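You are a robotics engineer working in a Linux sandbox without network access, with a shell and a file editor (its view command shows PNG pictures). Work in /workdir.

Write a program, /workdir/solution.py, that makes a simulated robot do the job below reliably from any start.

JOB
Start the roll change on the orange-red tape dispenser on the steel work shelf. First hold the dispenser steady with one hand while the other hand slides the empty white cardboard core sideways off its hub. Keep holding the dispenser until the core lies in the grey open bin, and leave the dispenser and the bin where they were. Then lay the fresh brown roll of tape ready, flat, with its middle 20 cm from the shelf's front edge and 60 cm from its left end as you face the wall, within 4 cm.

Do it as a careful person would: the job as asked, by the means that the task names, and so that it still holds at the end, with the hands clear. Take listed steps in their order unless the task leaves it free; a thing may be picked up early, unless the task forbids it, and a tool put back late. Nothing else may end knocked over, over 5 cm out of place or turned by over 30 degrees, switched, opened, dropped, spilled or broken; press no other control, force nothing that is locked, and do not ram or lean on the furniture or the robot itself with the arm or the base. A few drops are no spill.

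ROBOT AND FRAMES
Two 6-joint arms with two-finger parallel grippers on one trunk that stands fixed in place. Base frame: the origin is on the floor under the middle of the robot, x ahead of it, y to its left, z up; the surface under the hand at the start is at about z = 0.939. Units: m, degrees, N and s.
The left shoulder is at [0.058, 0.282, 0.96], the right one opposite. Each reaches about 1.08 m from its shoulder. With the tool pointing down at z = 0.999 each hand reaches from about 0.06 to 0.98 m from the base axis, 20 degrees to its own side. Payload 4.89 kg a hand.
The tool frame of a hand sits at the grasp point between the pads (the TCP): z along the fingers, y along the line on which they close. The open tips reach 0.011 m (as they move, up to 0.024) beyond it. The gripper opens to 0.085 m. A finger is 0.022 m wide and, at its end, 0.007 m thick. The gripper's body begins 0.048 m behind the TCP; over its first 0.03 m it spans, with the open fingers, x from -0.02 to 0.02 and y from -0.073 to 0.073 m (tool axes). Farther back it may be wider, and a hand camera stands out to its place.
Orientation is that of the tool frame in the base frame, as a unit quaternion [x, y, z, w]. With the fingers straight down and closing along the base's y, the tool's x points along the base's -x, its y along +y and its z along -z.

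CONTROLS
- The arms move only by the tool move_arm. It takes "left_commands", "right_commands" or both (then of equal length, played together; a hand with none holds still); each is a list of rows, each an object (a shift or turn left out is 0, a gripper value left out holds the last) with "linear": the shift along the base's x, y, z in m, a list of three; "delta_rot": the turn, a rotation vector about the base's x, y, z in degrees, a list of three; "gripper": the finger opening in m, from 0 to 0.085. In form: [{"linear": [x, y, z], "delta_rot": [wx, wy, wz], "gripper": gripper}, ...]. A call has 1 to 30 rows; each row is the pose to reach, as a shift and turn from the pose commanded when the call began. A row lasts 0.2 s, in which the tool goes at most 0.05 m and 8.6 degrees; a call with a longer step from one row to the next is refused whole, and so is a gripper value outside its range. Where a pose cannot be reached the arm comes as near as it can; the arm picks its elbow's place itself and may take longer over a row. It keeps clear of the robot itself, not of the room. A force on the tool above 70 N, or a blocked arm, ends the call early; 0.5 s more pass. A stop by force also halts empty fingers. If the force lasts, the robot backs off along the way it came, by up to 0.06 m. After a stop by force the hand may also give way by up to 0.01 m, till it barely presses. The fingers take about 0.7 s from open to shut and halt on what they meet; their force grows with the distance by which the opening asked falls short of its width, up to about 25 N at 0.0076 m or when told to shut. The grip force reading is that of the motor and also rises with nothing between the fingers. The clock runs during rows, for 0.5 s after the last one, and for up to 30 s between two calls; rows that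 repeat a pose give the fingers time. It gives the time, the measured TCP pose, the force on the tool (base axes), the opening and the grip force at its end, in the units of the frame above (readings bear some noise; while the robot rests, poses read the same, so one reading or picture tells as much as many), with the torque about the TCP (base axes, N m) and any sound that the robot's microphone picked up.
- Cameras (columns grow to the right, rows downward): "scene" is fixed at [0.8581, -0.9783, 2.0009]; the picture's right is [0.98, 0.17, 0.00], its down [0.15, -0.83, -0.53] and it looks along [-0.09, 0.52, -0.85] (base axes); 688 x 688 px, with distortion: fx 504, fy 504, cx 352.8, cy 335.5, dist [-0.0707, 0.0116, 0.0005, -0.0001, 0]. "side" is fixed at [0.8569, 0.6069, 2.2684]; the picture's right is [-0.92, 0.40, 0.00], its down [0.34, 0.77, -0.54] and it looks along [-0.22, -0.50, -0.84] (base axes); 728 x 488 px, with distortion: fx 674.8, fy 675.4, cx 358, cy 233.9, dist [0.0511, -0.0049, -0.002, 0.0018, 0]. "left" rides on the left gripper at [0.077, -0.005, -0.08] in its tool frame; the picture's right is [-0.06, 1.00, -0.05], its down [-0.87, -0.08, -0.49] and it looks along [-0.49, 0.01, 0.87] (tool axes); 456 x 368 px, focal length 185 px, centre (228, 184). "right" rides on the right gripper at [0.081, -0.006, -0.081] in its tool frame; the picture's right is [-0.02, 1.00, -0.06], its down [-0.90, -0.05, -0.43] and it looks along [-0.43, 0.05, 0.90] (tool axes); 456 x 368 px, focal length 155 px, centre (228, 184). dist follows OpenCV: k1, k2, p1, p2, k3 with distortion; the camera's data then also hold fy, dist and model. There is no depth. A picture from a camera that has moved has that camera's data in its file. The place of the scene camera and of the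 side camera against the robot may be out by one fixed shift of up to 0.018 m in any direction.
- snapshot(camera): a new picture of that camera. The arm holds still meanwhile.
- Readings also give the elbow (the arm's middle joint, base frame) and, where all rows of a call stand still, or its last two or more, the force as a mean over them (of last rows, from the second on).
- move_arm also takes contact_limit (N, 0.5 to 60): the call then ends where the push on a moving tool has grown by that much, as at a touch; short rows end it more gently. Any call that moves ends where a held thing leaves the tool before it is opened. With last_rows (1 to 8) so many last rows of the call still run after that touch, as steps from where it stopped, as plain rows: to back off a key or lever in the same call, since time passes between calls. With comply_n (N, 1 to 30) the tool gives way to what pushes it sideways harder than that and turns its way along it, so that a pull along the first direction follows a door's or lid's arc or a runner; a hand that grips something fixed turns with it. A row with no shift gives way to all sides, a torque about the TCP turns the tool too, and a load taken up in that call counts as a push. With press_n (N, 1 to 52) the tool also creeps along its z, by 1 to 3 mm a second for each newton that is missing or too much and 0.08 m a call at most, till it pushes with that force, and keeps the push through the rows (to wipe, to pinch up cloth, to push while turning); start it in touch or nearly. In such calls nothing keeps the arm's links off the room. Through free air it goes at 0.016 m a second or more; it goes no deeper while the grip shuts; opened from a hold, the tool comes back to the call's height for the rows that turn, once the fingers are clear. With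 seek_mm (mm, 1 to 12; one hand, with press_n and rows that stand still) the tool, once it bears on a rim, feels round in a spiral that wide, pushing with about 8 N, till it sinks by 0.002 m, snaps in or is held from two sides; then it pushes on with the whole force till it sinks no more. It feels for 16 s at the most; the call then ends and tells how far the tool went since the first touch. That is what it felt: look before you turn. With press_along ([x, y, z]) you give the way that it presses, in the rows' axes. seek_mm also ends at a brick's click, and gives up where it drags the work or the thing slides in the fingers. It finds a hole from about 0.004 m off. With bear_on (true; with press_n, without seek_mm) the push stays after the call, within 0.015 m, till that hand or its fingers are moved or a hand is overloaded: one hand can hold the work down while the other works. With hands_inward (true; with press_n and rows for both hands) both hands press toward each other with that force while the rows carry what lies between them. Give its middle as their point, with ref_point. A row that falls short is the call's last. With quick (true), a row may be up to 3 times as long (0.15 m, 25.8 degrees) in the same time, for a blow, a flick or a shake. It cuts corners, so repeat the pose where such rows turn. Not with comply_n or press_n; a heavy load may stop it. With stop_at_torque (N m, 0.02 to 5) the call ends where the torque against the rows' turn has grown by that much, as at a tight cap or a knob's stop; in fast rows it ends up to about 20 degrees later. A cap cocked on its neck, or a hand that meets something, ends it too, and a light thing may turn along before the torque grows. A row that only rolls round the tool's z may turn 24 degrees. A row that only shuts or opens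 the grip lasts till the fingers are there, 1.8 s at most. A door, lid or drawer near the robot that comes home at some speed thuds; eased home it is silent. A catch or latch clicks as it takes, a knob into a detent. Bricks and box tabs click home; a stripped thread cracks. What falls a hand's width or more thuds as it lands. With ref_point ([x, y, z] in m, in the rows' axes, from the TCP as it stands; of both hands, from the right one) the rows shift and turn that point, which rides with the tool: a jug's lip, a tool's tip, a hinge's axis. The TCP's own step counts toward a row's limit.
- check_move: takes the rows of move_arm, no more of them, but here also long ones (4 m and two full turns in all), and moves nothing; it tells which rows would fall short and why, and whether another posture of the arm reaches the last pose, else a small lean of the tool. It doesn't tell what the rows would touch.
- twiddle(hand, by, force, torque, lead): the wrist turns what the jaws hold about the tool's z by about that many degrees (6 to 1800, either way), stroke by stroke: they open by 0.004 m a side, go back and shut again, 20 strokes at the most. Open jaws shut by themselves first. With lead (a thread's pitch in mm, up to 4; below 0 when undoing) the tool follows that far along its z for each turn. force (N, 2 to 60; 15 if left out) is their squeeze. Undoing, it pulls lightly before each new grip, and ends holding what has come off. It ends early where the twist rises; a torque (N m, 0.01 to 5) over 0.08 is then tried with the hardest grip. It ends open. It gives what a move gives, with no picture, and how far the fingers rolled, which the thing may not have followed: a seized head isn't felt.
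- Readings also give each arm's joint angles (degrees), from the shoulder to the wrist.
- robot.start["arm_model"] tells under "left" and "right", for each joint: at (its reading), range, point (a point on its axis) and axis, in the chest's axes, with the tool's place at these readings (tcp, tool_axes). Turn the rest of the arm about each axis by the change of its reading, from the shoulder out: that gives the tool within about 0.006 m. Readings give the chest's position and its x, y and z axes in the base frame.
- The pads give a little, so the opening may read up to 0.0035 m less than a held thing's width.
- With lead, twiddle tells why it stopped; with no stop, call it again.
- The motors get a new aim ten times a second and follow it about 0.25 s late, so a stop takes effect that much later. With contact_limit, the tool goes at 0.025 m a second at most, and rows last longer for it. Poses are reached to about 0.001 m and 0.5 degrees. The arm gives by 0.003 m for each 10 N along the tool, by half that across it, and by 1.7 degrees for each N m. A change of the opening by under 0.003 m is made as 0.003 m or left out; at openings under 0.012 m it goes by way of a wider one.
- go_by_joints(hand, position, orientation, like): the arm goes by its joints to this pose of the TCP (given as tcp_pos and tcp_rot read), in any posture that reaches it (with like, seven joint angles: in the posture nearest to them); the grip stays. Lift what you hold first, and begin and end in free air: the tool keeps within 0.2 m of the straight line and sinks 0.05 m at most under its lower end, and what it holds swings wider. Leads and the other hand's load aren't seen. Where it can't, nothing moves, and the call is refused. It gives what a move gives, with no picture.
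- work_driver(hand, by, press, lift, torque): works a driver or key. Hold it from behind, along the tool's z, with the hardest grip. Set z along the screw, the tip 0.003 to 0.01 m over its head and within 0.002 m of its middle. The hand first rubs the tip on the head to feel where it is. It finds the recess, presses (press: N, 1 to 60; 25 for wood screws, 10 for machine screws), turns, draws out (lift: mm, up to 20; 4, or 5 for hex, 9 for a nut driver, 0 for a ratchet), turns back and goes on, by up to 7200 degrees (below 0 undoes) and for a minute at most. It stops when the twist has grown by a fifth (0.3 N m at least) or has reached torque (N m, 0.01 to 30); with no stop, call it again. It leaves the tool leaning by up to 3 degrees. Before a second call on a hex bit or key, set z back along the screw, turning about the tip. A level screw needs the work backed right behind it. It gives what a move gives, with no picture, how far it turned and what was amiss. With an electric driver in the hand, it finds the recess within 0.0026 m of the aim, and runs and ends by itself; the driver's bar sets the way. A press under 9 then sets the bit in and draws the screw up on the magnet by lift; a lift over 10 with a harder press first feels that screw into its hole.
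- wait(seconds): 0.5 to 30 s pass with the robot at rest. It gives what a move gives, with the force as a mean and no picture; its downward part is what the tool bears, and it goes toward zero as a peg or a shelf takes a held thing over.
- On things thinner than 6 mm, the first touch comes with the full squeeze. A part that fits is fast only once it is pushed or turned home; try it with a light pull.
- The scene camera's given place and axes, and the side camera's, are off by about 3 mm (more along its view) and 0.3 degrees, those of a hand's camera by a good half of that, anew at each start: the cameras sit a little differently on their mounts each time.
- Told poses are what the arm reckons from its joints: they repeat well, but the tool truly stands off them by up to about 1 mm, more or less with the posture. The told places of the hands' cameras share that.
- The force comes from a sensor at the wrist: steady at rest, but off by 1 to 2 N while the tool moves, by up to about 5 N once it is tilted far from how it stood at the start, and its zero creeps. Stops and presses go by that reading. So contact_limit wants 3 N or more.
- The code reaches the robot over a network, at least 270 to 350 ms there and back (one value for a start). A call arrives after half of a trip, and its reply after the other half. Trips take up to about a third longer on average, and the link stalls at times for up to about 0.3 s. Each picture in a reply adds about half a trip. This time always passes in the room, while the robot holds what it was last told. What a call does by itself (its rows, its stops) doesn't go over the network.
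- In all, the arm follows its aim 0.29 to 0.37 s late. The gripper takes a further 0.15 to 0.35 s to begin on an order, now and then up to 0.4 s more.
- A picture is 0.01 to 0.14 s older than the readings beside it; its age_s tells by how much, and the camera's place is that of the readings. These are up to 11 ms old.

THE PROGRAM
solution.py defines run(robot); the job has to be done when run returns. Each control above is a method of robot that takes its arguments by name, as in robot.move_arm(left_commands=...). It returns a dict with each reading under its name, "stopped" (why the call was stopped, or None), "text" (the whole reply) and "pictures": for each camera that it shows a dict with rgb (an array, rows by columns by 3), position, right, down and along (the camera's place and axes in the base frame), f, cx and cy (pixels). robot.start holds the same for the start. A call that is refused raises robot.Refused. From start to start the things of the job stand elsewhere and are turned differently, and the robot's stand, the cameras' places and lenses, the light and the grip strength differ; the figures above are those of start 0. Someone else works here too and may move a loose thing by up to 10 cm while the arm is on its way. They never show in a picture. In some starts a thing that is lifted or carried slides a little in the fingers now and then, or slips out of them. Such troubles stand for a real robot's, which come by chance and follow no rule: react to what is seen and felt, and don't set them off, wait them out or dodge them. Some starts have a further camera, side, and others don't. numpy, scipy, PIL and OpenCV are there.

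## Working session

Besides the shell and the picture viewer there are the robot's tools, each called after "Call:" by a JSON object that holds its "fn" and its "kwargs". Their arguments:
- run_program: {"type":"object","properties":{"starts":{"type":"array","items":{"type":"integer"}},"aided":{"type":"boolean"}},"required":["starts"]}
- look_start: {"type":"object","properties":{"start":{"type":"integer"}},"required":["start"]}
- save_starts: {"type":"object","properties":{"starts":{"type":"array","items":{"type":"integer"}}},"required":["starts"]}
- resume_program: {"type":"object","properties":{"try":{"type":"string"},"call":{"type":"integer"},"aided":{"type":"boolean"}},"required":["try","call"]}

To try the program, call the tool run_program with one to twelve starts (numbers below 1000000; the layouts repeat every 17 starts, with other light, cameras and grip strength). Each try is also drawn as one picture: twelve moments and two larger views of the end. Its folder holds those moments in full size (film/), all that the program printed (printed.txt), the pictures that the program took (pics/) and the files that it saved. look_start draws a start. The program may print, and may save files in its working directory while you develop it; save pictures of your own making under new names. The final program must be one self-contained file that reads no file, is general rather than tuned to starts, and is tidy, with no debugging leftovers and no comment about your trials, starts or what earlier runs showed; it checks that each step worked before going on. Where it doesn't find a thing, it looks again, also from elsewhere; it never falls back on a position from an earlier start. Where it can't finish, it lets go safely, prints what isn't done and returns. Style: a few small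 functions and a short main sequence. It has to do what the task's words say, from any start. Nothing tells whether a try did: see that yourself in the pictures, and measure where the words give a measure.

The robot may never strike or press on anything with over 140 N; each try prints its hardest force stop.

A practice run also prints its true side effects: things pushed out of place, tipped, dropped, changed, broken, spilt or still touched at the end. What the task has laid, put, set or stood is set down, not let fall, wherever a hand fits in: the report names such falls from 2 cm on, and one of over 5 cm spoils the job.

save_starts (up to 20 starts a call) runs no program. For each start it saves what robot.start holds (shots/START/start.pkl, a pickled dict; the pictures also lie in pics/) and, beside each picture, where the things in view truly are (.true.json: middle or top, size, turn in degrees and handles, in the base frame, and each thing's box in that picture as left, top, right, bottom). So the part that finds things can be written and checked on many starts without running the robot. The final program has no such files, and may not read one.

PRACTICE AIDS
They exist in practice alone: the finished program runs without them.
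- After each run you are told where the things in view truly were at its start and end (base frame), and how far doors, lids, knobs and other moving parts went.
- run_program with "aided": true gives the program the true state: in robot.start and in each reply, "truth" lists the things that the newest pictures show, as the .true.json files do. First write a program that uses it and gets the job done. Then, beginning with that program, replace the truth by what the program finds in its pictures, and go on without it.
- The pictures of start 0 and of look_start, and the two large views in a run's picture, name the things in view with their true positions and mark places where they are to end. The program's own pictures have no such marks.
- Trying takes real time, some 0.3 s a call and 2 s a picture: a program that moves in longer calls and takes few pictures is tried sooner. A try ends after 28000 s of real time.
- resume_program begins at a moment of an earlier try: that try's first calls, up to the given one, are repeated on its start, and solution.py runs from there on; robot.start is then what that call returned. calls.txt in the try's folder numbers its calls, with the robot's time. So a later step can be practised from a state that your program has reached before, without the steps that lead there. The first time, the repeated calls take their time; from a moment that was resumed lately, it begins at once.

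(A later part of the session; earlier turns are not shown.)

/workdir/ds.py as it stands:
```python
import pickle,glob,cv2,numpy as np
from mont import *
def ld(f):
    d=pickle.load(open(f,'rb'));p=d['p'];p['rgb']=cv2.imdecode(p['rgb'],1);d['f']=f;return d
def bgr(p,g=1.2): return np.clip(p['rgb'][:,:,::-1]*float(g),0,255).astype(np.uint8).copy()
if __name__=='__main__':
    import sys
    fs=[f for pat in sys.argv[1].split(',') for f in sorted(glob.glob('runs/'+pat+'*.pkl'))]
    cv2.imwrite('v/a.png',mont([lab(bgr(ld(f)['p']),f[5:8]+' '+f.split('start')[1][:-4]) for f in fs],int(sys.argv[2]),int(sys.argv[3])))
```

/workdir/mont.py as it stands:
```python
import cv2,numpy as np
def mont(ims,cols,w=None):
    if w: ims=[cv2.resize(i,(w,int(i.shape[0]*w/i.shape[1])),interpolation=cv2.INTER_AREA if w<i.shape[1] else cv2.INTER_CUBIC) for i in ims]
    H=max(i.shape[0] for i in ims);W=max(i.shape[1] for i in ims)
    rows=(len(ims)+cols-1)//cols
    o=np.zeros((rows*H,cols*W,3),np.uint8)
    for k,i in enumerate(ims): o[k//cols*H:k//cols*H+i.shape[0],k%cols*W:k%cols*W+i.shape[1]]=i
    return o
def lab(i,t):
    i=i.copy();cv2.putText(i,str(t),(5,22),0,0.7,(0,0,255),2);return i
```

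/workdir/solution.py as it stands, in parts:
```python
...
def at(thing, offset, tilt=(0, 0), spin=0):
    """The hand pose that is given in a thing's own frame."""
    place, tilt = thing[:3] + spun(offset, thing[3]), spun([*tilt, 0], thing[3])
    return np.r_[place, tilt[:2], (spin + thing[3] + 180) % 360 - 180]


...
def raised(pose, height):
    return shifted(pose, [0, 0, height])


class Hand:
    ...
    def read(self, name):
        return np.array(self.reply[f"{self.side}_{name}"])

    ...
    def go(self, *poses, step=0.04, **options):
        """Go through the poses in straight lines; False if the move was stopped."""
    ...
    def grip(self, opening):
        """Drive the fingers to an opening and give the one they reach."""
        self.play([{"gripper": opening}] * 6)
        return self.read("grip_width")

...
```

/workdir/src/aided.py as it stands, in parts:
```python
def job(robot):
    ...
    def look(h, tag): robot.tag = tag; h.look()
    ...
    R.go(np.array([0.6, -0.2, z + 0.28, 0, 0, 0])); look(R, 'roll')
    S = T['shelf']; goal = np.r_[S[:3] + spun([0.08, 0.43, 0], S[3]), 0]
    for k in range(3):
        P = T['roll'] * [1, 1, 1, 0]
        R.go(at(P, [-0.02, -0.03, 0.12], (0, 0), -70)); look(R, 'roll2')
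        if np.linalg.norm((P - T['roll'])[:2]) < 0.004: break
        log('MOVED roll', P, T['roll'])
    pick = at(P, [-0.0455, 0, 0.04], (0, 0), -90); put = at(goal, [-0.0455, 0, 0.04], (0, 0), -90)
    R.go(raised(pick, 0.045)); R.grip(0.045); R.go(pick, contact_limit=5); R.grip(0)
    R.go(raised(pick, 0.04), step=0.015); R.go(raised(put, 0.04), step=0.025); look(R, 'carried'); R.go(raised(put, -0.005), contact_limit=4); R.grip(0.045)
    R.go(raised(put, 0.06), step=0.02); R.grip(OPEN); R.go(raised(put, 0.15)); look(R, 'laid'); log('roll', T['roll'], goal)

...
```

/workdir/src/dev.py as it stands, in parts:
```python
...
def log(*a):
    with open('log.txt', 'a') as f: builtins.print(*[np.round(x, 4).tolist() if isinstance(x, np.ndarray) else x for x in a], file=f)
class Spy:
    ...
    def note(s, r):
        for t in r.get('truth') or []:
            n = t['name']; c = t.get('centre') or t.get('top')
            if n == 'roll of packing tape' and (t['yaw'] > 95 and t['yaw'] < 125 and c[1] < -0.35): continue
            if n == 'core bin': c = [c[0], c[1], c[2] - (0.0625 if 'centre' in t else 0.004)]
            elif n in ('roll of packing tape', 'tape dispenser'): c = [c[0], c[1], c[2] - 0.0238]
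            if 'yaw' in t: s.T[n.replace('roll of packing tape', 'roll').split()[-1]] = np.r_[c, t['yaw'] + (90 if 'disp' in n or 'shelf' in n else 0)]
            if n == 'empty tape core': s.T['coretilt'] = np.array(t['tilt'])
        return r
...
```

View /workdir/v/a.png

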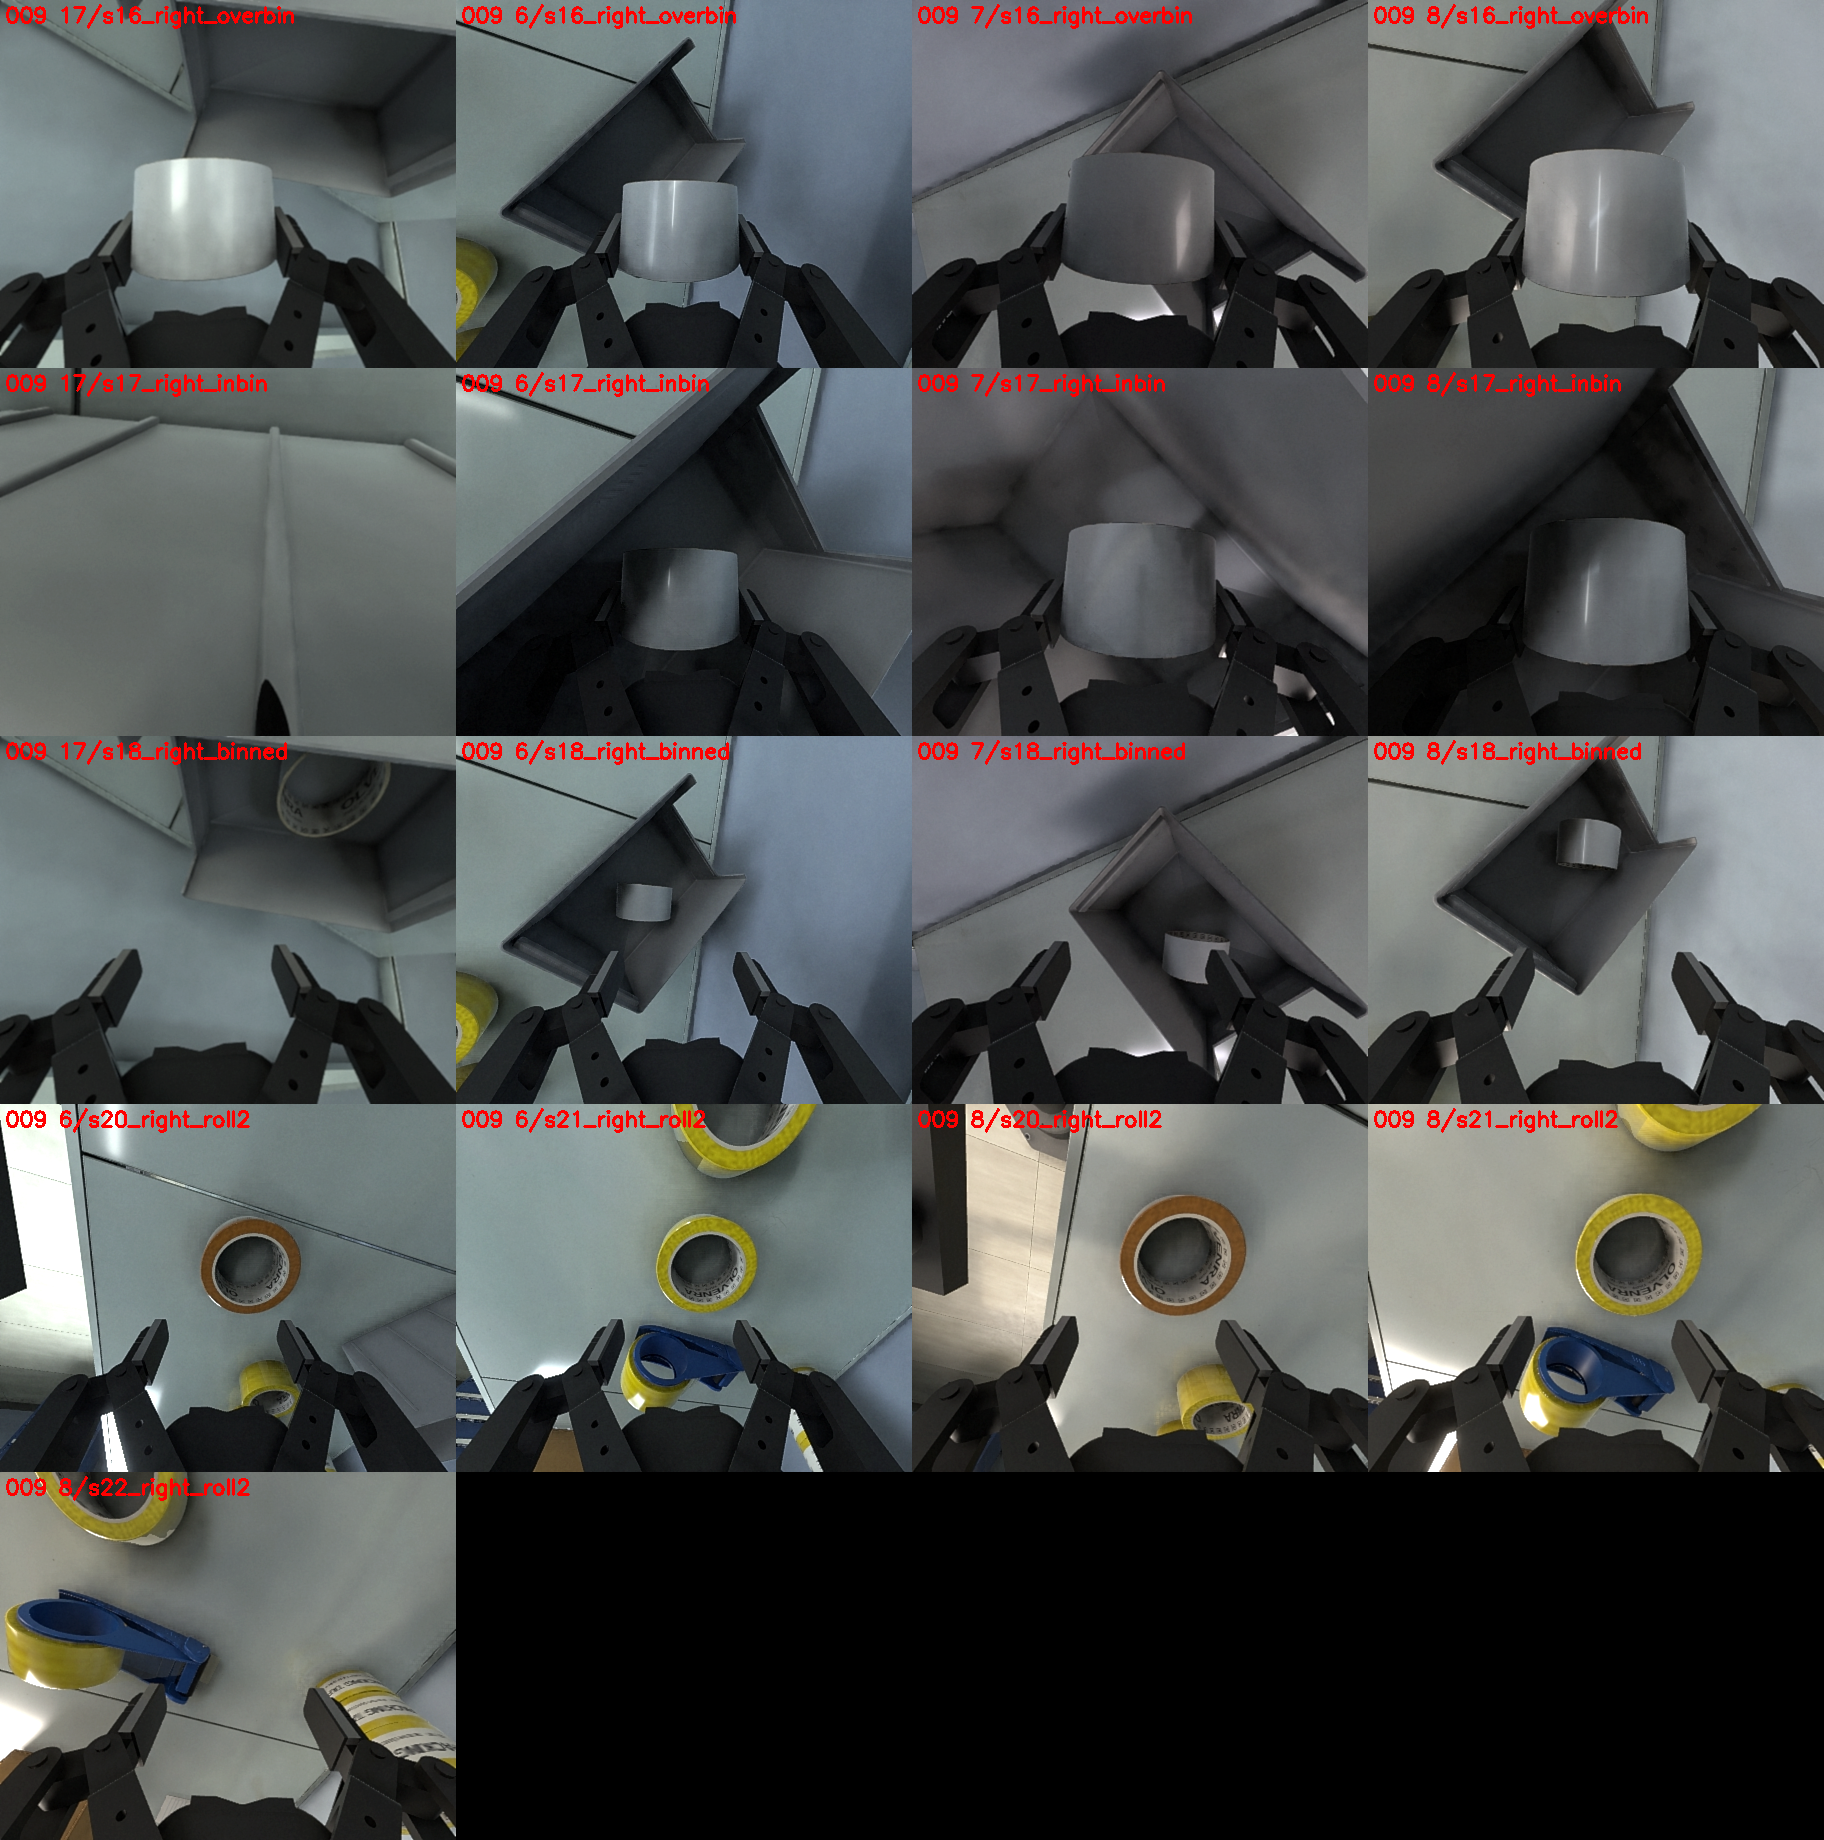

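```bash
cd /workdir && python - <<'EOF'
s=open('src/dev.py').read()
s=s.replace("            if n == 'roll of packing tape' and (t['yaw'] > 95 and t['yaw'] < 125 and c[1] < -0.35): continue\n",
"""            if n == 'roll of packing tape' and (c[1] < -0.41 if 'roll' not in s.T else np.linalg.norm(s.T['roll'][:2] - c[:2]) > 0.11 and (c[1] < -0.3 or c[0] > 0.85)): continue
""")
s=s.replace("            if 'yaw' in t: s.T[","""            key = n.replace('roll of packing tape', 'roll').split()[-1]
            if key == 'dispenser' and c[1] < -0.2: continue
            if key in ('roll', 'bin', 'dispenser') and key in s.T and np.linalg.norm(s.T[key][:2] - c[:2]) > 0.004: log('CHANGE', key, s.T[key], np.r_[c, t['yaw']])
            if 'yaw' in t: s.T[""")
open('src/dev.py','w').write(s)
s=open('src/aided.py').read()
s=s.replace("R.grip(0.045); R.go(pick,","R.grip(0.045); look(R, 'roll3'); R.go(pick,")
s=s.replace("R.go(raised(put, 0.15)); look","R.go(at(goal, [-0.02, -0.03, 0.12], (0, 0), -70)); look")
open('src/aided.py','w').write(s)
EOF
cat src/{head,motion,plan,dev,aided}.py > solution.py
```

```text
(no output)
```

Call:
{"fn": "run_program", "kwargs": {"starts": [9,10,11,12,13,14,15,16,18,19,20,21], "aided": true}}

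```text
start 9: the program ran to its end; ended at 112 s after 58 calls; force stops 0; side effects: none; picture: runs/010_start9/film.png
truly, at the start (base frame, m): tape dispenser middle [0.589, 0.227, 0.968], turned -79.0 degrees; empty tape core middle [0.545, 0.214, 0.988], turned 11.0 degrees; core bin top [0.994, -0.259, 0.948], turned -23.0 degrees; roll of packing tape middle [0.564, -0.144, 0.968], turned -83.0 degrees; front work shelf top [0.535, -0.427, 0.944], turned -88.0 degrees; right hub arm middle [0.562, 0.238, 0.989], turned to -0.0 degrees (shut 0.0, open 42.0); right tape roller middle [0.67, 0.242, 0.96], turned to 0.0 degrees (shut 0.0, open 360.0); brown tape end middle [0.598, -0.105, 0.968], turned to 0.0 degrees (shut 0.0, open 110.0); roll of packing tape middle [0.726, -0.446, 0.968], turned 112.0 degrees
truly, at the end (base frame, m): tape dispenser middle [0.588, 0.227, 0.968], turned -79.0 degrees; empty tape core middle [1.005, -0.251, 0.989], turned -165.0 degrees; core bin top [0.994, -0.259, 0.948], turned -23.0 degrees; roll of packing tape middle [0.599, 0.005, 0.968], turned -82.0 degrees; front work shelf top [0.535, -0.427, 0.944], turned -88.0 degrees; brown tape end middle [0.632, 0.045, 0.968], turned to 0.0 degrees (shut 0.0, open 110.0); right hub arm middle [0.561, 0.238, 0.989], turned to -0.0 degrees (shut 0.0, open 42.0); right tape roller middle [0.67, 0.242, 0.96], turned to 0.0 degrees (shut 0.0, open 360.0)
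truly, parts that move: right hub arm turns from 0 (shut) to 42 (open) degrees: -0 at the start, -0 to 4.8 on the way, -0 at the end; right tape roller turns from 0 (shut) to 360 (open) degrees: 0 at the start, 0 to 0 on the way, 0 at the end; brown tape end turns from 0 (shut) to 110 (open) degrees: 0 at the start, 0 to 0 on the way, 0 at the end; tape end turns from 0 (shut) to 110 (open) degrees: -0 at the start, -0 to -0 on the way, -0 at the end; tape end turns from 0 (shut) to 110 (open) degrees: 0 at the start, 0 to 0 on the way, 0 at the end; tape end turns from 0 (shut) to 110 (open) degrees: -0 at the start, -0 to -0 on the way, -0 at the end; tape end turns from 0 (shut) to 110 (open) degrees: 0 at the start, 0 to 0 on the way, 0 at the end; tape end turns from 0 (shut) to 110 (open) degrees: -0 at the start, -0 to -0 on the way, -0 at the end

start 10: the program ran to its end; ended at 110 s after 58 calls; force stops 0; side effects: none; picture: runs/010_start10/film.png
truly, at the start (base frame, m): tape dispenser middle [0.559, 0.234, 0.956], turned -75.0 degrees; empty tape core middle [0.516, 0.217, 0.976], turned 15.0 degrees; core bin top [0.723, -0.351, 0.936], turned -53.0 degrees; roll of packing tape middle [0.517, -0.254, 0.956], turned -70.0 degrees; front work shelf top [0.502, -0.434, 0.932], turned -90.0 degrees; brown tape end middle [0.541, -0.209, 0.956], turned to 0.0 degrees (shut 0.0, open 110.0); tape end middle [0.558, -0.223, 0.956], turned to -0.0 degrees (shut 0.0, open 110.0); tape end middle [0.567, -0.242, 0.956], turned to -0.0 degrees (shut 0.0, open 110.0); right hub arm middle [0.531, 0.243, 0.977], turned to -0.0 degrees (shut 0.0, open 42.0); right tape roller middle [0.639, 0.255, 0.948], turned to 0.0 degrees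 (shut 0.0, open 360.0); core bin middle [0.723, -0.351, 0.994], turned -53.0 degrees
truly, at the end (base frame, m): tape dispenser middle [0.559, 0.234, 0.956], turned -75.0 degrees; empty tape core middle [0.708, -0.373, 0.976], turned 83.0 degrees; core bin top [0.723, -0.351, 0.936], turned -53.0 degrees; roll of packing tape middle [0.582, -0.004, 0.956], turned -70.0 degrees; front work shelf top [0.502, -0.434, 0.932], turned -90.0 degrees; tape end middle [0.633, 0.008, 0.956], turned to 0.0 degrees (shut 0.0, open 110.0); tape end middle [0.624, 0.027, 0.956], turned to 0.0 degrees (shut 0.0, open 110.0); brown tape end middle [0.607, 0.041, 0.956], turned to 0.0 degrees (shut 0.0, open 110.0); right hub arm middle [0.531, 0.243, 0.977], turned to -0.0 degrees (shut 0.0, open 42.0); right tape roller middle [0.639, 0.256, 0.948], turned to 0.0 degrees (shut 0.0, open 360.0); core bin middle [0.723, -0.351, 0.995], turned -53.0 degrees
truly, parts that move: brown tape end turns from 0 (shut) to 110 (open) degrees: 0 at the start, 0 to 0 on the way, 0 at the end; tape end turns from 0 (shut) to 110 (open) degrees: -0 at the start, -0 to -0 on the way, -0 at the end; tape end turns from 0 (shut) to 110 (open) degrees: -0 at the start, -0 to -0 on the way, -0 at the end; right hub arm turns from 0 (shut) to 42 (open) degrees: -0 at the start, -0 to 4.7 on the way, -0 at the end; right tape roller turns from 0 (shut) to 360 (open) degrees: 0 at the start, 0 to 0 on the way, 0 at the end; tape end turns from 0 (shut) to 110 (open) degrees: -0 at the start, -0 to -0 on the way, -0 at the end; tape end turns from 0 (shut) to 110 (open) degrees: -0 at the start, -0 to -0 on the way, -0 at the end; tape end turns from 0 (shut) to 110 (open) degrees: -0 at the start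, -0 to -0 on the way, -0 at the end

start 11: the program ran to its end; ended at 104 s after 58 calls; force stops 0; side effects: none; picture: runs/010_start11/film.png
truly, at the start (base frame, m): tape dispenser middle [0.607, 0.193, 0.961], turned -90.0 degrees; empty tape core middle [0.562, 0.189, 0.981], turned 0.0 degrees; core bin top [0.821, -0.246, 0.941], turned -173.0 degrees; roll of packing tape middle [0.588, -0.234, 0.961], turned -79.0 degrees; front work shelf top [0.51, -0.46, 0.937], turned -92.0 degrees; brown tape end middle [0.62, -0.193, 0.961], turned to 0.0 degrees (shut 0.0, open 110.0); tape end middle [0.634, -0.209, 0.961], turned to -0.0 degrees (shut 0.0, open 110.0); tape end middle [0.609, -0.282, 0.961], turned to 0.0 degrees (shut 0.0, open 110.0); tape end middle [0.64, -0.23, 0.961], turned to -0.0 degrees (shut 0.0, open 110.0); tape end middle [0.626, -0.27, 0.961], turned to -0.0 degrees (shut 0.0, open 110.0); tape end middle [0.638, -0.252, 0.961], turned to -0.0 degrees (shut 0.0, open 110.0); right hub arm middle [0.582, 0.209, 0.982], turned to -0.0 degrees (shut 0.0, open 42.0); right tape roller middle [0.69, 0.193, 0.953], turned to 0.0 degrees (shut 0.0, open 360.0); core bin middle [0.821, -0.246, 0.999], turned -173.0 degrees
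truly, at the end (base frame, m): tape dispenser middle [0.607, 0.193, 0.961], turned -90.0 degrees; empty tape core middle [0.811, -0.239, 0.981], turned -49.0 degrees; core bin top [0.821, -0.246, 0.941], turned -173.0 degrees; roll of packing tape middle [0.604, -0.034, 0.961], turned -79.0 degrees; front work shelf top [0.51, -0.46, 0.937], turned -92.0 degrees; tape end middle [0.656, -0.029, 0.961], turned to 0.0 degrees (shut 0.0, open 110.0); tape end middle [0.65, -0.009, 0.961], turned to -0.0 degrees (shut 0.0, open 110.0); brown tape end middle [0.636, 0.008, 0.961], turned to 0.0 degrees (shut 0.0, open 110.0); right hub arm middle [0.582, 0.209, 0.982], turned to -0.0 degrees (shut 0.0, open 42.0); right tape roller middle [0.69, 0.192, 0.953], turned to 0.1 degrees (shut 0.0, open 360.0); core bin middle [0.821, -0.246, 0.999], turned -173.0 degrees
truly, parts that move: brown tape end turns from 0 (shut) to 110 (open) degrees: 0 at the start, 0 to 0 on the way, 0 at the end; tape end turns from 0 (shut) to 110 (open) degrees: -0 at the start, -0 to -0 on the way, -0 at the end; tape end turns from 0 (shut) to 110 (open) degrees: 0 at the start, 0 to 0 on the way, 0 at the end; tape end turns from 0 (shut) to 110 (open) degrees: -0 at the start, -0 to -0 on the way, -0 at the end; tape end turns from 0 (shut) to 110 (open) degrees: -0 at the start, -0 to -0 on the way, -0 at the end; tape end turns from 0 (shut) to 110 (open) degrees: -0 at the start, -0 to -0 on the way, -0 at the end; right hub arm turns from 0 (shut) to 42 (open) degrees: -0 at the start, -0 to 4.7 on the way, -0 at the end; right tape roller turns from 0 (shut) to 360 (open) degrees: 0 at the start, 0 to 0.1 on the way, 0.1 at the end

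start 12: the program ran to its end; ended at 113 s after 59 calls; force stops 0; side effects: none; picture: runs/010_start12/film.png
truly, at the start (base frame, m): tape dispenser middle [0.62, 0.215, 0.97], turned -104.0 degrees; empty tape core middle [0.575, 0.222, 0.99], turned -14.0 degrees; core bin top [0.793, -0.081, 0.95], turned 80.0 degrees; roll of packing tape middle [0.531, -0.119, 0.97], turned -88.0 degrees; front work shelf top [0.496, -0.431, 0.946], turned -94.0 degrees; tape end middle [0.577, -0.144, 0.97], turned to -0.0 degrees (shut 0.0, open 110.0); brown tape end middle [0.569, -0.083, 0.97], turned to 0.0 degrees (shut 0.0, open 110.0); tape end middle [0.583, -0.123, 0.97], turned to -0.0 degrees (shut 0.0, open 110.0); right hub arm middle [0.6, 0.236, 0.991], turned to -0.0 degrees (shut 0.0, open 42.0); core bin middle [0.793, -0.081, 1.009], turned 80.0 degrees; right tape roller middle [0.7, 0.195, 0.962], turned to 0.0 degrees (shut 0.0, open 360.0)
truly, at the end (base frame, m): tape dispenser middle [0.62, 0.215, 0.97], turned -104.0 degrees; empty tape core middle [0.797, -0.073, 0.991], turned -147.0 degrees; roll of packing tape middle [0.605, -0.008, 0.97], turned -89.0 degrees; front work shelf top [0.496, -0.431, 0.946], turned -94.0 degrees; tape end middle [0.657, -0.012, 0.97], turned to 0.0 degrees (shut 0.0, open 110.0); tape end middle [0.654, 0.009, 0.97], turned to 0.0 degrees (shut 0.0, open 110.0); brown tape end middle [0.643, 0.028, 0.97], turned to 0.0 degrees (shut 0.0, open 110.0); core bin middle [0.793, -0.081, 1.009], turned 80.0 degrees; right hub arm middle [0.6, 0.236, 0.991], turned to -0.0 degrees (shut 0.0, open 42.0); right tape roller middle [0.7, 0.195, 0.962], turned to -0.0 degrees (shut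 0.0, open 360.0); roll of packing tape middle [0.684, -0.46, 0.97], turned 106.0 degrees
truly, parts that move: tape end turns from 0 (shut) to 110 (open) degrees: -0 at the start, -0 to -0 on the way, -0 at the end; brown tape end turns from 0 (shut) to 110 (open) degrees: 0 at the start, 0 to 0 on the way, 0 at the end; tape end turns from 0 (shut) to 110 (open) degrees: -0 at the start, -0 to -0 on the way, -0 at the end; right hub arm turns from 0 (shut) to 42 (open) degrees: -0 at the start, -0 to 4.5 on the way, -0 at the end; right tape roller turns from 0 (shut) to 360 (open) degrees: 0 at the start, 0 to 0 on the way, -0 at the end; tape end turns from 0 (shut) to 110 (open) degrees: 0 at the start, 0 to 0 on the way, 0 at the end; tape end turns from 0 (shut) to 110 (open) degrees: -0 at the start, -0 to -0 on the way, -0 at the end; tape end turns from 0 (shut) to 110 (open) degrees: 0 at the start, 0 to 0 on the way, 0 at the end

start 13: the program ran to its end; ended at 110 s after 58 calls; force stops 0; side effects: none; picture: runs/010_start13/film.png
truly, at the start (base frame, m): tape dispenser middle [0.569, 0.272, 0.959], turned -102.0 degrees; empty tape core middle [0.524, 0.278, 0.98], turned -12.0 degrees; core bin top [0.892, -0.146, 0.939], turned -177.0 degrees; roll of packing tape middle [0.58, -0.156, 0.959], turned -62.0 degrees; front work shelf top [0.551, -0.398, 0.936], turned -86.0 degrees; right hub arm middle [0.548, 0.293, 0.98], turned to -0.0 degrees (shut 0.0, open 42.0); right tape roller middle [0.65, 0.255, 0.952], turned to 0.0 degrees (shut 0.0, open 360.0); brown tape end middle [0.598, -0.107, 0.959], turned to 0.0 degrees (shut 0.0, open 110.0); tape end middle [0.617, -0.118, 0.959], turned to -0.0 degrees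 (shut 0.0, open 110.0)
truly, at the end (base frame, m): tape dispenser middle [0.569, 0.272, 0.959], turned -102.0 degrees; empty tape core middle [0.892, -0.123, 0.98], turned -45.0 degrees; core bin top [0.892, -0.146, 0.94], turned -177.0 degrees; roll of packing tape middle [0.6, 0.036, 0.959], turned -62.0 degrees; front work shelf top [0.551, -0.398, 0.936], turned -86.0 degrees; right hub arm middle [0.548, 0.293, 0.98], turned to -0.0 degrees (shut 0.0, open 42.0); right tape roller middle [0.65, 0.255, 0.952], turned to -0.0 degrees (shut 0.0, open 360.0); core bin middle [0.892, -0.146, 0.998], turned -177.0 degrees
truly, parts that move: right hub arm turns from 0 (shut) to 42 (open) degrees: -0 at the start, -0 to 4.2 on the way, -0 at the end; right tape roller turns from 0 (shut) to 360 (open) degrees: 0 at the start, 0 to 0 on the way, -0 at the end; brown tape end turns from 0 (shut) to 110 (open) degrees: 0 at the start, 0 to 0 on the way, 0 at the end; tape end turns from 0 (shut) to 110 (open) degrees: -0 at the start, -0 to -0 on the way, 0 at the end; tape end turns from 0 (shut) to 110 (open) degrees: -0 at the start, -0 to -0 on the way, -0 at the end; tape end turns from 0 (shut) to 110 (open) degrees: 0 at the start, 0 to 0 on the way, 0 at the end; tape end turns from 0 (shut) to 110 (open) degrees: 0 at the start, 0 to 0 on the way, 0 at the end; tape end turns from 0 (shut) to 110 (open) degrees: -0 at the start, -0 to -0 on the way, -0 at the end

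start 14: the program ran to its end; ended at 107 s after 58 calls; force stops 0; side effects: none; picture: runs/010_start14/film.png
truly, at the start (base frame, m): tape dispenser middle [0.586, 0.197, 0.964], turned -84.0 degrees; empty tape core middle [0.541, 0.188, 0.984], turned 6.0 degrees; core bin top [0.842, -0.106, 0.944], turned -177.0 degrees; roll of packing tape middle [0.615, -0.179, 0.964], turned -84.0 degrees; front work shelf top [0.546, -0.469, 0.94], turned -88.0 degrees; brown tape end middle [0.65, -0.141, 0.964], turned to 0.0 degrees (shut 0.0, open 110.0); tape end middle [0.663, -0.158, 0.964], turned to -0.0 degrees (shut 0.0, open 110.0); right hub arm middle [0.56, 0.21, 0.985], turned to -0.0 degrees (shut 0.0, open 42.0); tape end middle [0.752, -0.489, 0.964], turned to 0.0 degrees (shut 0.0, open 110.0); core bin middle [0.842, -0.106, 1.003], turned -177.0 degrees; right tape roller middle [0.668, 0.205, 0.956], turned to 0.0 degrees (shut 0.0, open 360.0); roll of packing tape middle [0.796, -0.517, 0.964], turned 112.0 degrees
truly, at the end (base frame, m): tape dispenser middle [0.586, 0.197, 0.964], turned -84.0 degrees; empty tape core middle [0.852, -0.095, 0.985], turned 46.0 degrees; core bin top [0.842, -0.106, 0.944], turned -177.0 degrees; roll of packing tape middle [0.609, -0.037, 0.964], turned -81.0 degrees; front work shelf top [0.546, -0.469, 0.94], turned -88.0 degrees; tape end middle [0.661, -0.034, 0.964], turned to 0.0 degrees (shut 0.0, open 110.0); tape end middle [0.656, -0.013, 0.964], turned to 0.0 degrees (shut 0.0, open 110.0); brown tape end middle [0.642, 0.004, 0.964], turned to 0.0 degrees (shut 0.0, open 110.0); right hub arm middle [0.56, 0.21, 0.985], turned to -0.0 degrees (shut 0.0, open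 42.0); core bin middle [0.842, -0.106, 1.003], turned -177.0 degrees; right tape roller middle [0.668, 0.205, 0.956], turned to 0.0 degrees (shut 0.0, open 360.0)
truly, parts that move: brown tape end turns from 0 (shut) to 110 (open) degrees: 0 at the start, 0 to 0 on the way, 0 at the end; tape end turns from 0 (shut) to 110 (open) degrees: -0 at the start, -0 to -0 on the way, -0 at the end; right hub arm turns from 0 (shut) to 42 (open) degrees: -0 at the start, -0 to 4.7 on the way, -0 at the end; tape end turns from 0 (shut) to 110 (open) degrees: 0 at the start, 0 to 0 on the way, 0 at the end; right tape roller turns from 0 (shut) to 360 (open) degrees: 0 at the start, 0 to 0 on the way, 0 at the end; tape end turns from 0 (shut) to 110 (open) degrees: -0 at the start, -0 to -0 on the way, -0 at the end; tape end turns from 0 (shut) to 110 (open) degrees: -0 at the start, -0 to -0 on the way, 0 at the end; tape end turns from 0 (shut) to 110 (open) degrees: 0 at the start, 0 to 0 on the way, 0 at the end

start 15: the program ran to its end; ended at 108 s after 58 calls; force stops 0; side effects: none; picture: runs/010_start15/film.png
truly, at the start (base frame, m): tape dispenser middle [0.563, 0.241, 0.962], turned -83.0 degrees; empty tape core middle [0.519, 0.232, 0.982], turned 7.0 degrees; core bin top [0.905, -0.197, 0.942], turned 180.0 degrees; roll of packing tape middle [0.601, -0.188, 0.962], turned -86.0 degrees; front work shelf top [0.55, -0.418, 0.938], turned -87.0 degrees; right hub arm middle [0.537, 0.254, 0.983], turned to -0.0 degrees (shut 0.0, open 42.0); tape end middle [0.615, -0.238, 0.962], turned to 0.0 degrees (shut 0.0, open 110.0); tape end middle [0.634, -0.228, 0.962], turned to -0.0 degrees (shut 0.0, open 110.0);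 brown tape end middle [0.637, -0.151, 0.962], turned to 0.0 degrees (shut 0.0, open 110.0); tape end middle [0.649, -0.169, 0.962], turned to -0.0 degrees (shut 0.0, open 110.0); tape end middle [0.653, -0.19, 0.962], turned to -0.0 degrees (shut 0.0, open 110.0); right tape roller middle [0.645, 0.251, 0.954], turned to 0.0 degrees (shut 0.0, open 360.0); tape end middle [0.754, -0.432, 0.962], turned to 0.0 degrees (shut 0.0, open 110.0); tape end middle [0.749, -0.474, 0.962], turned to 0.0 degrees (shut 0.0, open 110.0); core bin middle [0.905, -0.197, 1.001], turned 180.0 degrees; tape end middle [0.76, -0.493, 0.962], turned to 0.0 degrees (shut 0.0, open 110.0)
truly, at the end (base frame, m): tape dispenser middle [0.564, 0.242, 0.962], turned -83.0 degrees; empty tape core middle [0.877, -0.184, 0.966], turned 143.0 degrees; core bin top [0.905, -0.197, 0.942], turned 180.0 degrees; roll of packing tape middle [0.607, 0.016, 0.962], turned -85.0 degrees; front work shelf top [0.55, -0.418, 0.938], turned -87.0 degrees; tape end middle [0.622, -0.034, 0.962], turned to 0.0 degrees (shut 0.0, open 110.0); tape end middle [0.641, -0.023, 0.962], turned to 0.0 degrees (shut 0.0, open 110.0); tape end middle [0.654, -0.006, 0.962], turned to 0.0 degrees (shut 0.0, open 110.0); tape end middle [0.659, 0.015, 0.962], turned to 0.0 degrees (shut 0.0, open 110.0); tape end middle [0.655, 0.037, 0.962], turned to 0.0 degrees (shut 0.0, open 110.0); brown tape end middle [0.642, 0.054, 0.962], turned to 0.0 degrees (shut 0.0, open 110.0); right hub arm middle [0.537, 0.254, 0.983], turned to -0.0 degrees (shut 0.0, open 42.0); right tape roller middle [0.646, 0.251, 0.954], turned to -0.0 degrees (shut 0.0, open 360.0); core bin middle [0.905, -0.197, 1.001], turned 180.0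 degrees
truly, parts that move: right hub arm turns from 0 (shut) to 42 (open) degrees: -0 at the start, -0 to 3.8 on the way, -0 at the end; tape end turns from 0 (shut) to 110 (open) degrees: 0 at the start, 0 to 0 on the way, 0 at the end; tape end turns from 0 (shut) to 110 (open) degrees: -0 at the start, -0 to -0 on the way, -0 at the end; brown tape end turns from 0 (shut) to 110 (open) degrees: 0 at the start, 0 to 0 on the way, 0 at the end; tape end turns from 0 (shut) to 110 (open) degrees: -0 at the start, -0 to -0 on the way, -0 at the end; tape end turns from 0 (shut) to 110 (open) degrees: -0 at the start, -0 to -0 on the way, -0 at the end; right tape roller turns from 0 (shut) to 360 (open) degrees: 0 at the start, 0 to 0 on the way, -0 at the end; tape end turns from 0 (shut) to 110 (open) degrees: 0 at the start, 0 to 0 on the way, 0 at the end

start 16: the program ran to its end; ended at 114 s after 59 calls; force stops 0; side effects: none; picture: runs/010_start16/film.png
truly, at the start (base frame, m): tape dispenser middle [0.622, 0.12, 0.963], turned -112.0 degrees; empty tape core middle [0.578, 0.133, 0.983], turned -22.0 degrees; roll of packing tape middle [0.558, -0.307, 0.963], turned -104.0 degrees; front work shelf top [0.48, -0.523, 0.939], turned -96.0 degrees; right hub arm middle [0.605, 0.145, 0.984], turned to -0.0 degrees (shut 0.0, open 42.0); right tape roller middle [0.698, 0.089, 0.955], turned to 0.0 degrees (shut 0.0, open 360.0); tape end middle [0.608, -0.697, 0.963], turned to 0.0 degrees (shut 0.0, open 110.0); core bin middle [0.903, -0.365, 1.001], turned -144.0 degrees; roll of packing tape middle [0.648, -0.731, 0.963], turned 104.0 degrees
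truly, at the end (base frame, m): tape dispenser middle [0.621, 0.119, 0.963], turned -112.0 degrees; empty tape core middle [0.91, -0.362, 0.983], turned 163.0 degrees; roll of packing tape middle [0.605, -0.104, 0.963], turned -105.0 degrees; front work shelf top [0.48, -0.523, 0.939], turned -96.0 degrees; tape end middle [0.653, -0.123, 0.963], turned to 0.0 degrees (shut 0.0, open 110.0); tape end middle [0.657, -0.102, 0.963], turned to 0.0 degrees (shut 0.0, open 110.0); brown tape end middle [0.651, -0.081, 0.963], turned to 0.0 degrees (shut 0.0, open 110.0); right hub arm middle [0.604, 0.144, 0.984], turned to -0.0 degrees (shut 0.0, open 42.0); right tape roller middle [0.698, 0.088, 0.955], turned to -0.0 degrees (shut 0.0, open 360.0); core bin middle [0.903, -0.365, 1.002], turned -144.0 degrees
truly, parts that move: right hub arm turns from 0 (shut) to 42 (open) degrees: -0 at the start, -0 to 4.5 on the way, -0 at the end; right tape roller turns from 0 (shut) to 360 (open) degrees: 0 at the start, 0 to 0 on the way, -0 at the end; tape end turns from 0 (shut) to 110 (open) degrees: 0 at the start, 0 to 0 on the way, 0 at the end; tape end turns from 0 (shut) to 110 (open) degrees: -0 at the start, -0 to -0 on the way, -0 at the end; tape end turns from 0 (shut) to 110 (open) degrees: -0 at the start, -0 to -0 on the way, -0 at the end; brown tape end turns from 0 (shut) to 110 (open) degrees: 0 at the start, 0 to 0 on the way, 0 at the end; tape end turns from 0 (shut) to 110 (open) degrees: 0 at the start, 0 to 0 on the way, 0 at the end; tape end turns from 0 (shut) to 110 (open) degrees: 0 at the start, 0 to 0 on the way, 0 at the end

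start 18: the program ran to its end; ended at 109 s after 58 calls; force stops 0; side effects: none; picture: runs/010_start18/film.png
truly, at the start (base frame, m): tape dispenser middle [0.581, 0.29, 0.963], turned -65.0 degrees; empty tape core middle [0.542, 0.267, 0.983], turned 25.0 degrees; core bin top [0.95, -0.033, 0.943], turned -103.0 degrees; roll of packing tape middle [0.533, -0.089, 0.963], turned -113.0 degrees; front work shelf top [0.587, -0.359, 0.939], turned -83.0 degrees; right hub arm middle [0.552, 0.294, 0.984], turned to -0.0 degrees (shut 0.0, open 42.0); right tape roller middle [0.656, 0.325, 0.955], turned to 0.0 degrees (shut 0.0, open 360.0)
truly, at the end (base frame, m): tape dispenser middle [0.58, 0.291, 0.963], turned -65.0 degrees; empty tape core middle [0.949, -0.037, 0.984], turned -66.0 degrees; roll of packing tape middle [0.613, 0.077, 0.963], turned -115.0 degrees; front work shelf top [0.587, -0.359, 0.939], turned -83.0 degrees; brown tape end middle [0.663, 0.092, 0.963], turned to 0.0 degrees (shut 0.0, open 110.0); right hub arm middle [0.551, 0.294, 0.984], turned to -0.0 degrees (shut 0.0, open 42.0); right tape roller middle [0.655, 0.326, 0.955], turned to -0.1 degrees (shut 0.0, open 360.0); core bin middle [0.95, -0.033, 1.002], turned -103.0 degrees
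truly, parts that move: right hub arm turns from 0 (shut) to 42 (open) degrees: -0 at the start, -0 to 3.7 on the way, -0 at the end; right tape roller turns from 0 (shut) to 360 (open) degrees: 0 at the start, -0.1 to 0 on the way, -0.1 at the end; blue hub arm turns from 0 (shut) to 42 (open) degrees: 1.6 at the start, 1.6 to 1.6 on the way, 1.6 at the end; tape end turns from 0 (shut) to 110 (open) degrees: -0 at the start, -0 to -0 on the way, -0 at the end; tape end turns from 0 (shut) to 110 (open) degrees: 0 at the start, 0 to 0 on the way, 0 at the end; tape end turns from 0 (shut) to 110 (open) degrees: 0 at the start, 0 to 0 on the way, 0 at the end; tape end turns from 0 (shut) to 110 (open) degrees: 0 at the start, 0 to 0 on the way, 0 at the end; tape end turns from 0 (shut) to 110 (open) degrees: -0 at the start, -0 to -0 on the way, -0 at the end

start 19: the program ran to its end; ended at 106 s after 58 calls; force stops 0; side effects: none; picture: runs/010_start19/film.png
truly, at the start (base frame, m): tape dispenser middle [0.598, 0.252, 0.973], turned -84.0 degrees; empty tape core middle [0.553, 0.243, 0.993], turned 6.0 degrees; core bin top [0.985, -0.174, 0.953], turned 133.0 degrees; roll of packing tape middle [0.664, -0.087, 0.973], turned -60.0 degrees; front work shelf top [0.52, -0.415, 0.949], turned -91.0 degrees; right hub arm middle [0.571, 0.265, 0.994], turned to -0.0 degrees (shut 0.0, open 42.0); right tape roller middle [0.68, 0.26, 0.965], turned to 0.0 degrees (shut 0.0, open 360.0); brown tape end middle [0.68, -0.038, 0.973], turned to 0.0 degrees (shut 0.0, open 110.0); tape end middle [0.699, -0.049, 0.973], turned to -0.0 degrees (shut 0.0, open 110.0); tape end middle [0.712, -0.067, 0.973], turned to -0.0 degrees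 (shut 0.0, open 110.0)
truly, at the end (base frame, m): tape dispenser middle [0.597, 0.252, 0.973], turned -84.0 degrees; empty tape core middle [0.988, -0.174, 0.994], turned -4.0 degrees; core bin top [0.985, -0.174, 0.953], turned 133.0 degrees; roll of packing tape middle [0.607, 0.014, 0.973], turned -60.0 degrees; front work shelf top [0.52, -0.415, 0.949], turned -91.0 degrees; tape end middle [0.655, 0.035, 0.973], turned to 0.0 degrees (shut 0.0, open 110.0); tape end middle [0.642, 0.052, 0.973], turned to 0.0 degrees (shut 0.0, open 110.0); right hub arm middle [0.571, 0.266, 0.994], turned to -0.0 degrees (shut 0.0, open 42.0); right tape roller middle [0.679, 0.261, 0.965], turned to -0.0 degrees (shut 0.0, open 360.0); core bin middle [0.985, -0.174, 1.012], turned 133.0 degrees
truly, parts that move: right hub arm turns from 0 (shut) to 42 (open) degrees: -0 at the start, -0 to 5.1 on the way, -0 at the end; right tape roller turns from 0 (shut) to 360 (open) degrees: 0 at the start, 0 to 0 on the way, -0 at the end; brown tape end turns from 0 (shut) to 110 (open) degrees: 0 at the start, 0 to 0 on the way, 0 at the end; tape end turns from 0 (shut) to 110 (open) degrees: -0 at the start, -0 to -0 on the way, -0 at the end; tape end turns from 0 (shut) to 110 (open) degrees: -0 at the start, -0 to -0 on the way, -0 at the end; tape end turns from 0 (shut) to 110 (open) degrees: 0 at the start, 0 to 0 on the way, 0 at the end; tape end turns from 0 (shut) to 110 (open) degrees: 0 at the start, 0 to 0 on the way, 0 at the end; tape end turns from 0 (shut) to 110 (open) degrees: 0 at the start, 0 to 0 on the way, 0 at the end

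start 20: the program ran to its end; ended at 112 s after 58 calls; force stops 0; side effects: none; picture: runs/010_start20/film.png
truly, at the start (base frame, m): tape dispenser middle [0.602, 0.344, 0.955], turned -84.0 degrees; empty tape core middle [0.557, 0.335, 0.976], turned 6.0 degrees; core bin top [0.925, -0.128, 0.935], turned 83.0 degrees; roll of packing tape middle [0.521, -0.232, 0.955], turned -97.0 degrees; front work shelf top [0.526, -0.308, 0.932], turned -91.0 degrees; right hub arm middle [0.576, 0.357, 0.976], turned to -0.0 degrees (shut 0.0, open 42.0); right tape roller middle [0.684, 0.353, 0.948], turned to 0.0 degrees (shut 0.0, open 360.0)
truly, at the end (base frame, m): tape dispenser middle [0.602, 0.343, 0.955], turned -84.0 degrees; empty tape core middle [0.917, -0.135, 0.976], turned -52.0 degrees; core bin top [0.925, -0.128, 0.936], turned 83.0 degrees; roll of packing tape middle [0.613, 0.12, 0.955], turned -98.0 degrees; front work shelf top [0.526, -0.308, 0.932], turned -91.0 degrees; tape end middle [0.664, 0.129, 0.955], turned to 0.0 degrees (shut 0.0, open 110.0); brown tape end middle [0.656, 0.149, 0.955], turned to 0.0 degrees (shut 0.0, open 110.0); right hub arm middle [0.576, 0.357, 0.976], turned to -0.0 degrees (shut 0.0, open 42.0); right tape roller middle [0.684, 0.352, 0.948], turned to 0.0 degrees (shut 0.0, open 360.0); core bin middle [0.925, -0.128, 0.994], turned 83.0 degrees
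truly, parts that move: right hub arm turns from 0 (shut) to 42 (open) degrees: -0 at the start, -0 to 4.3 on the way, -0 at the end; right tape roller turns from 0 (shut) to 360 (open) degrees: 0 at the start, 0 to 0 on the way, 0 at the end; tape end turns from 0 (shut) to 110 (open) degrees: -0 at the start, -0 to -0 on the way, -0 at the end; tape end turns from 0 (shut) to 110 (open) degrees: 0 at the start, 0 to 0 on the way, 0 at the end; tape end turns from 0 (shut) to 110 (open) degrees: 0 at the start, 0 to 0 on the way, 0 at the end; tape end turns from 0 (shut) to 110 (open) degrees: -0 at the start, -0 to -0 on the way, 0 at the end; brown tape end turns from 0 (shut) to 110 (open) degrees: 0 at the start, 0 to 0 on the way, 0 at the end

start 21: the program ran to its end; ended at 108 s after 58 calls; force stops 0; side effects: none; picture: runs/010_start21/film.png
truly, at the start (base frame, m): tape dispenser middle [0.619, 0.224, 0.957], turned -77.0 degrees; empty tape core middle [0.575, 0.21, 0.977], turned 13.0 degrees; core bin top [0.796, -0.272, 0.937], turned -150.0 degrees; roll of packing tape middle [0.511, -0.171, 0.957], turned -85.0 degrees; front work shelf top [0.521, -0.442, 0.933], turned -92.0 degrees; tape end middle [0.563, -0.172, 0.957], turned to -0.0 degrees (shut 0.0, open 110.0); tape end middle [0.558, -0.15, 0.957], turned to -0.0 degrees (shut 0.0, open 110.0); right hub arm middle [0.591, 0.234, 0.978], turned to -0.0 degrees (shut 0.0, open 42.0); tape end middle [0.635, -0.472, 0.957], turned to 0.0 degrees (shut 0.0, open 110.0); core bin middle [0.796, -0.272, 0.995], turned -150.0 degrees; roll of packing tape middle [0.677, -0.502, 0.957], turned 108.0 degrees; right tape roller middle [0.699, 0.243, 0.949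], turned to 0.0 degrees (shut 0.0, open 360.0)
truly, at the end (base frame, m): tape dispenser middle [0.619, 0.223, 0.957], turned -77.0 degrees; empty tape core middle [0.798, -0.262, 0.977], turned 71.0 degrees; core bin top [0.796, -0.272, 0.937], turned -150.0 degrees; roll of packing tape middle [0.616, -0.015, 0.957], turned -85.0 degrees; front work shelf top [0.521, -0.442, 0.933], turned -92.0 degrees; tape end middle [0.668, -0.016, 0.957], turned to 0.0 degrees (shut 0.0, open 110.0); tape end middle [0.664, 0.005, 0.957], turned to 0.0 degrees (shut 0.0, open 110.0); brown tape end middle [0.651, 0.023, 0.957], turned to 0.0 degrees (shut 0.0, open 110.0); right hub arm middle [0.591, 0.233, 0.978], turned to -0.0 degrees (shut 0.0, open 42.0); right tape roller middle [0.699, 0.241, 0.949], turned to 0.0 degrees (shut 0.0, open 360.0); core bin middle [0.796, -0.272, 0.995], turned -150.0 degrees; tape end middle [0.635, -0.472, 0.957], turned to 0.0 degrees (shut 0.0, open 110.0)
truly, parts that move: tape end turns from 0 (shut) to 110 (open) degrees: -0 at the start, -0 to -0 on the way, 0 at the end; tape end turns from 0 (shut) to 110 (open) degrees: -0 at the start, -0 to -0 on the way, -0 at the end; right hub arm turns from 0 (shut) to 42 (open) degrees: -0 at the start, -0 to 5.4 on the way, -0 at the end; tape end turns from 0 (shut) to 110 (open) degrees: 0 at the start, 0 to 0 on the way, 0 at the end; right tape roller turns from 0 (shut) to 360 (open) degrees: 0 at the start, 0 to 0 on the way, 0 at the end; tape end turns from 0 (shut) to 110 (open) degrees: -0 at the start, -0 to -0 on the way, -0 at the end; tape end turns from 0 (shut) to 110 (open) degrees: 0 at the start, 0 to 0 on the way, 0 at the end; tape end turns from 0 (shut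) to 110 (open) degrees: 0 at the start, 0 to 0 on the way, 0 at the end
```

```bash
cd /workdir && grep -h -E "CHANGE|MOVED|heard|left the tool" runs/010_*/log.txt | cut -c1-200; grep -H plan runs/010_*/log.txt | awk '{print $1,$NF}' | cut -c10-50 | tr '\n' ' '; python ds.py '010_start1[0268]/*disp,010_start1[0268]/*held,010_start1[0268]/*core' 4 456
```

```text
CHANGE roll [0.517, -0.254, 0.9722, -70.0] [0.581, -0.004, 0.9712, -70.0]
CHANGE roll [0.587, -0.233, 0.9762, -79.0] [0.604, -0.033, 0.9772, -80.0]
CHANGE roll [0.53, -0.119, 0.9852, -88.0] [0.606, -0.007, 0.9862, -88.0]
CHANGE roll [0.579, -0.156, 0.9752, -62.0] [0.599, 0.036, 0.9762, -62.0]
CHANGE roll [0.614, -0.179, 0.9792, -83.0] [0.61, -0.035, 0.9772, -81.0]
CHANGE roll [0.6, -0.188, 0.9782, -85.0] [0.607, 0.015, 0.9772, -85.0]
CHANGE roll [0.558, -0.307, 0.9792, -104.0] [0.603, -0.104, 0.9782, -105.0]
CHANGE roll [0.532, -0.089, 0.9782, -113.0] [0.614, 0.078, 0.9782, -114.0]
CHANGE roll [0.664, -0.088, 0.9892, -60.0] [0.607, 0.013, 0.9892, -60.0]
CHANGE roll [0.52, -0.233, 0.9712, -98.0] [0.613, 0.12, 0.9722, -98.0]
CHANGE roll [0.51, -0.17, 0.9712, -85.0] [0.616, -0.014, 0.9722, -85.0]
CHANGE roll [0.564, -0.144, 0.9842, -84.0] [0.599, 0.005, 0.9782, -82.0]
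start10/log.txt:plan 0.016012136484131592 start11/log.txt:plan 0.016438342131630812 start12/log.txt:plan 0.015707712644929518 start13/log.txt:plan 0.014302514515095663 start14/log.txt:plan 0.015855969696937693 start15/log.txt:plan 0.01395691561301262 start16/log.txt:plan 0.016405008730866616 start18/log.txt:plan 0.015453289086895104 start19/log.txt:plan 0.015548739479379688 start20/log.txt:plan 0.015773963443979966 start21/log.txt:plan 0.015709627266955697 start9/log.txt:plan 0.014073954994814272 
```

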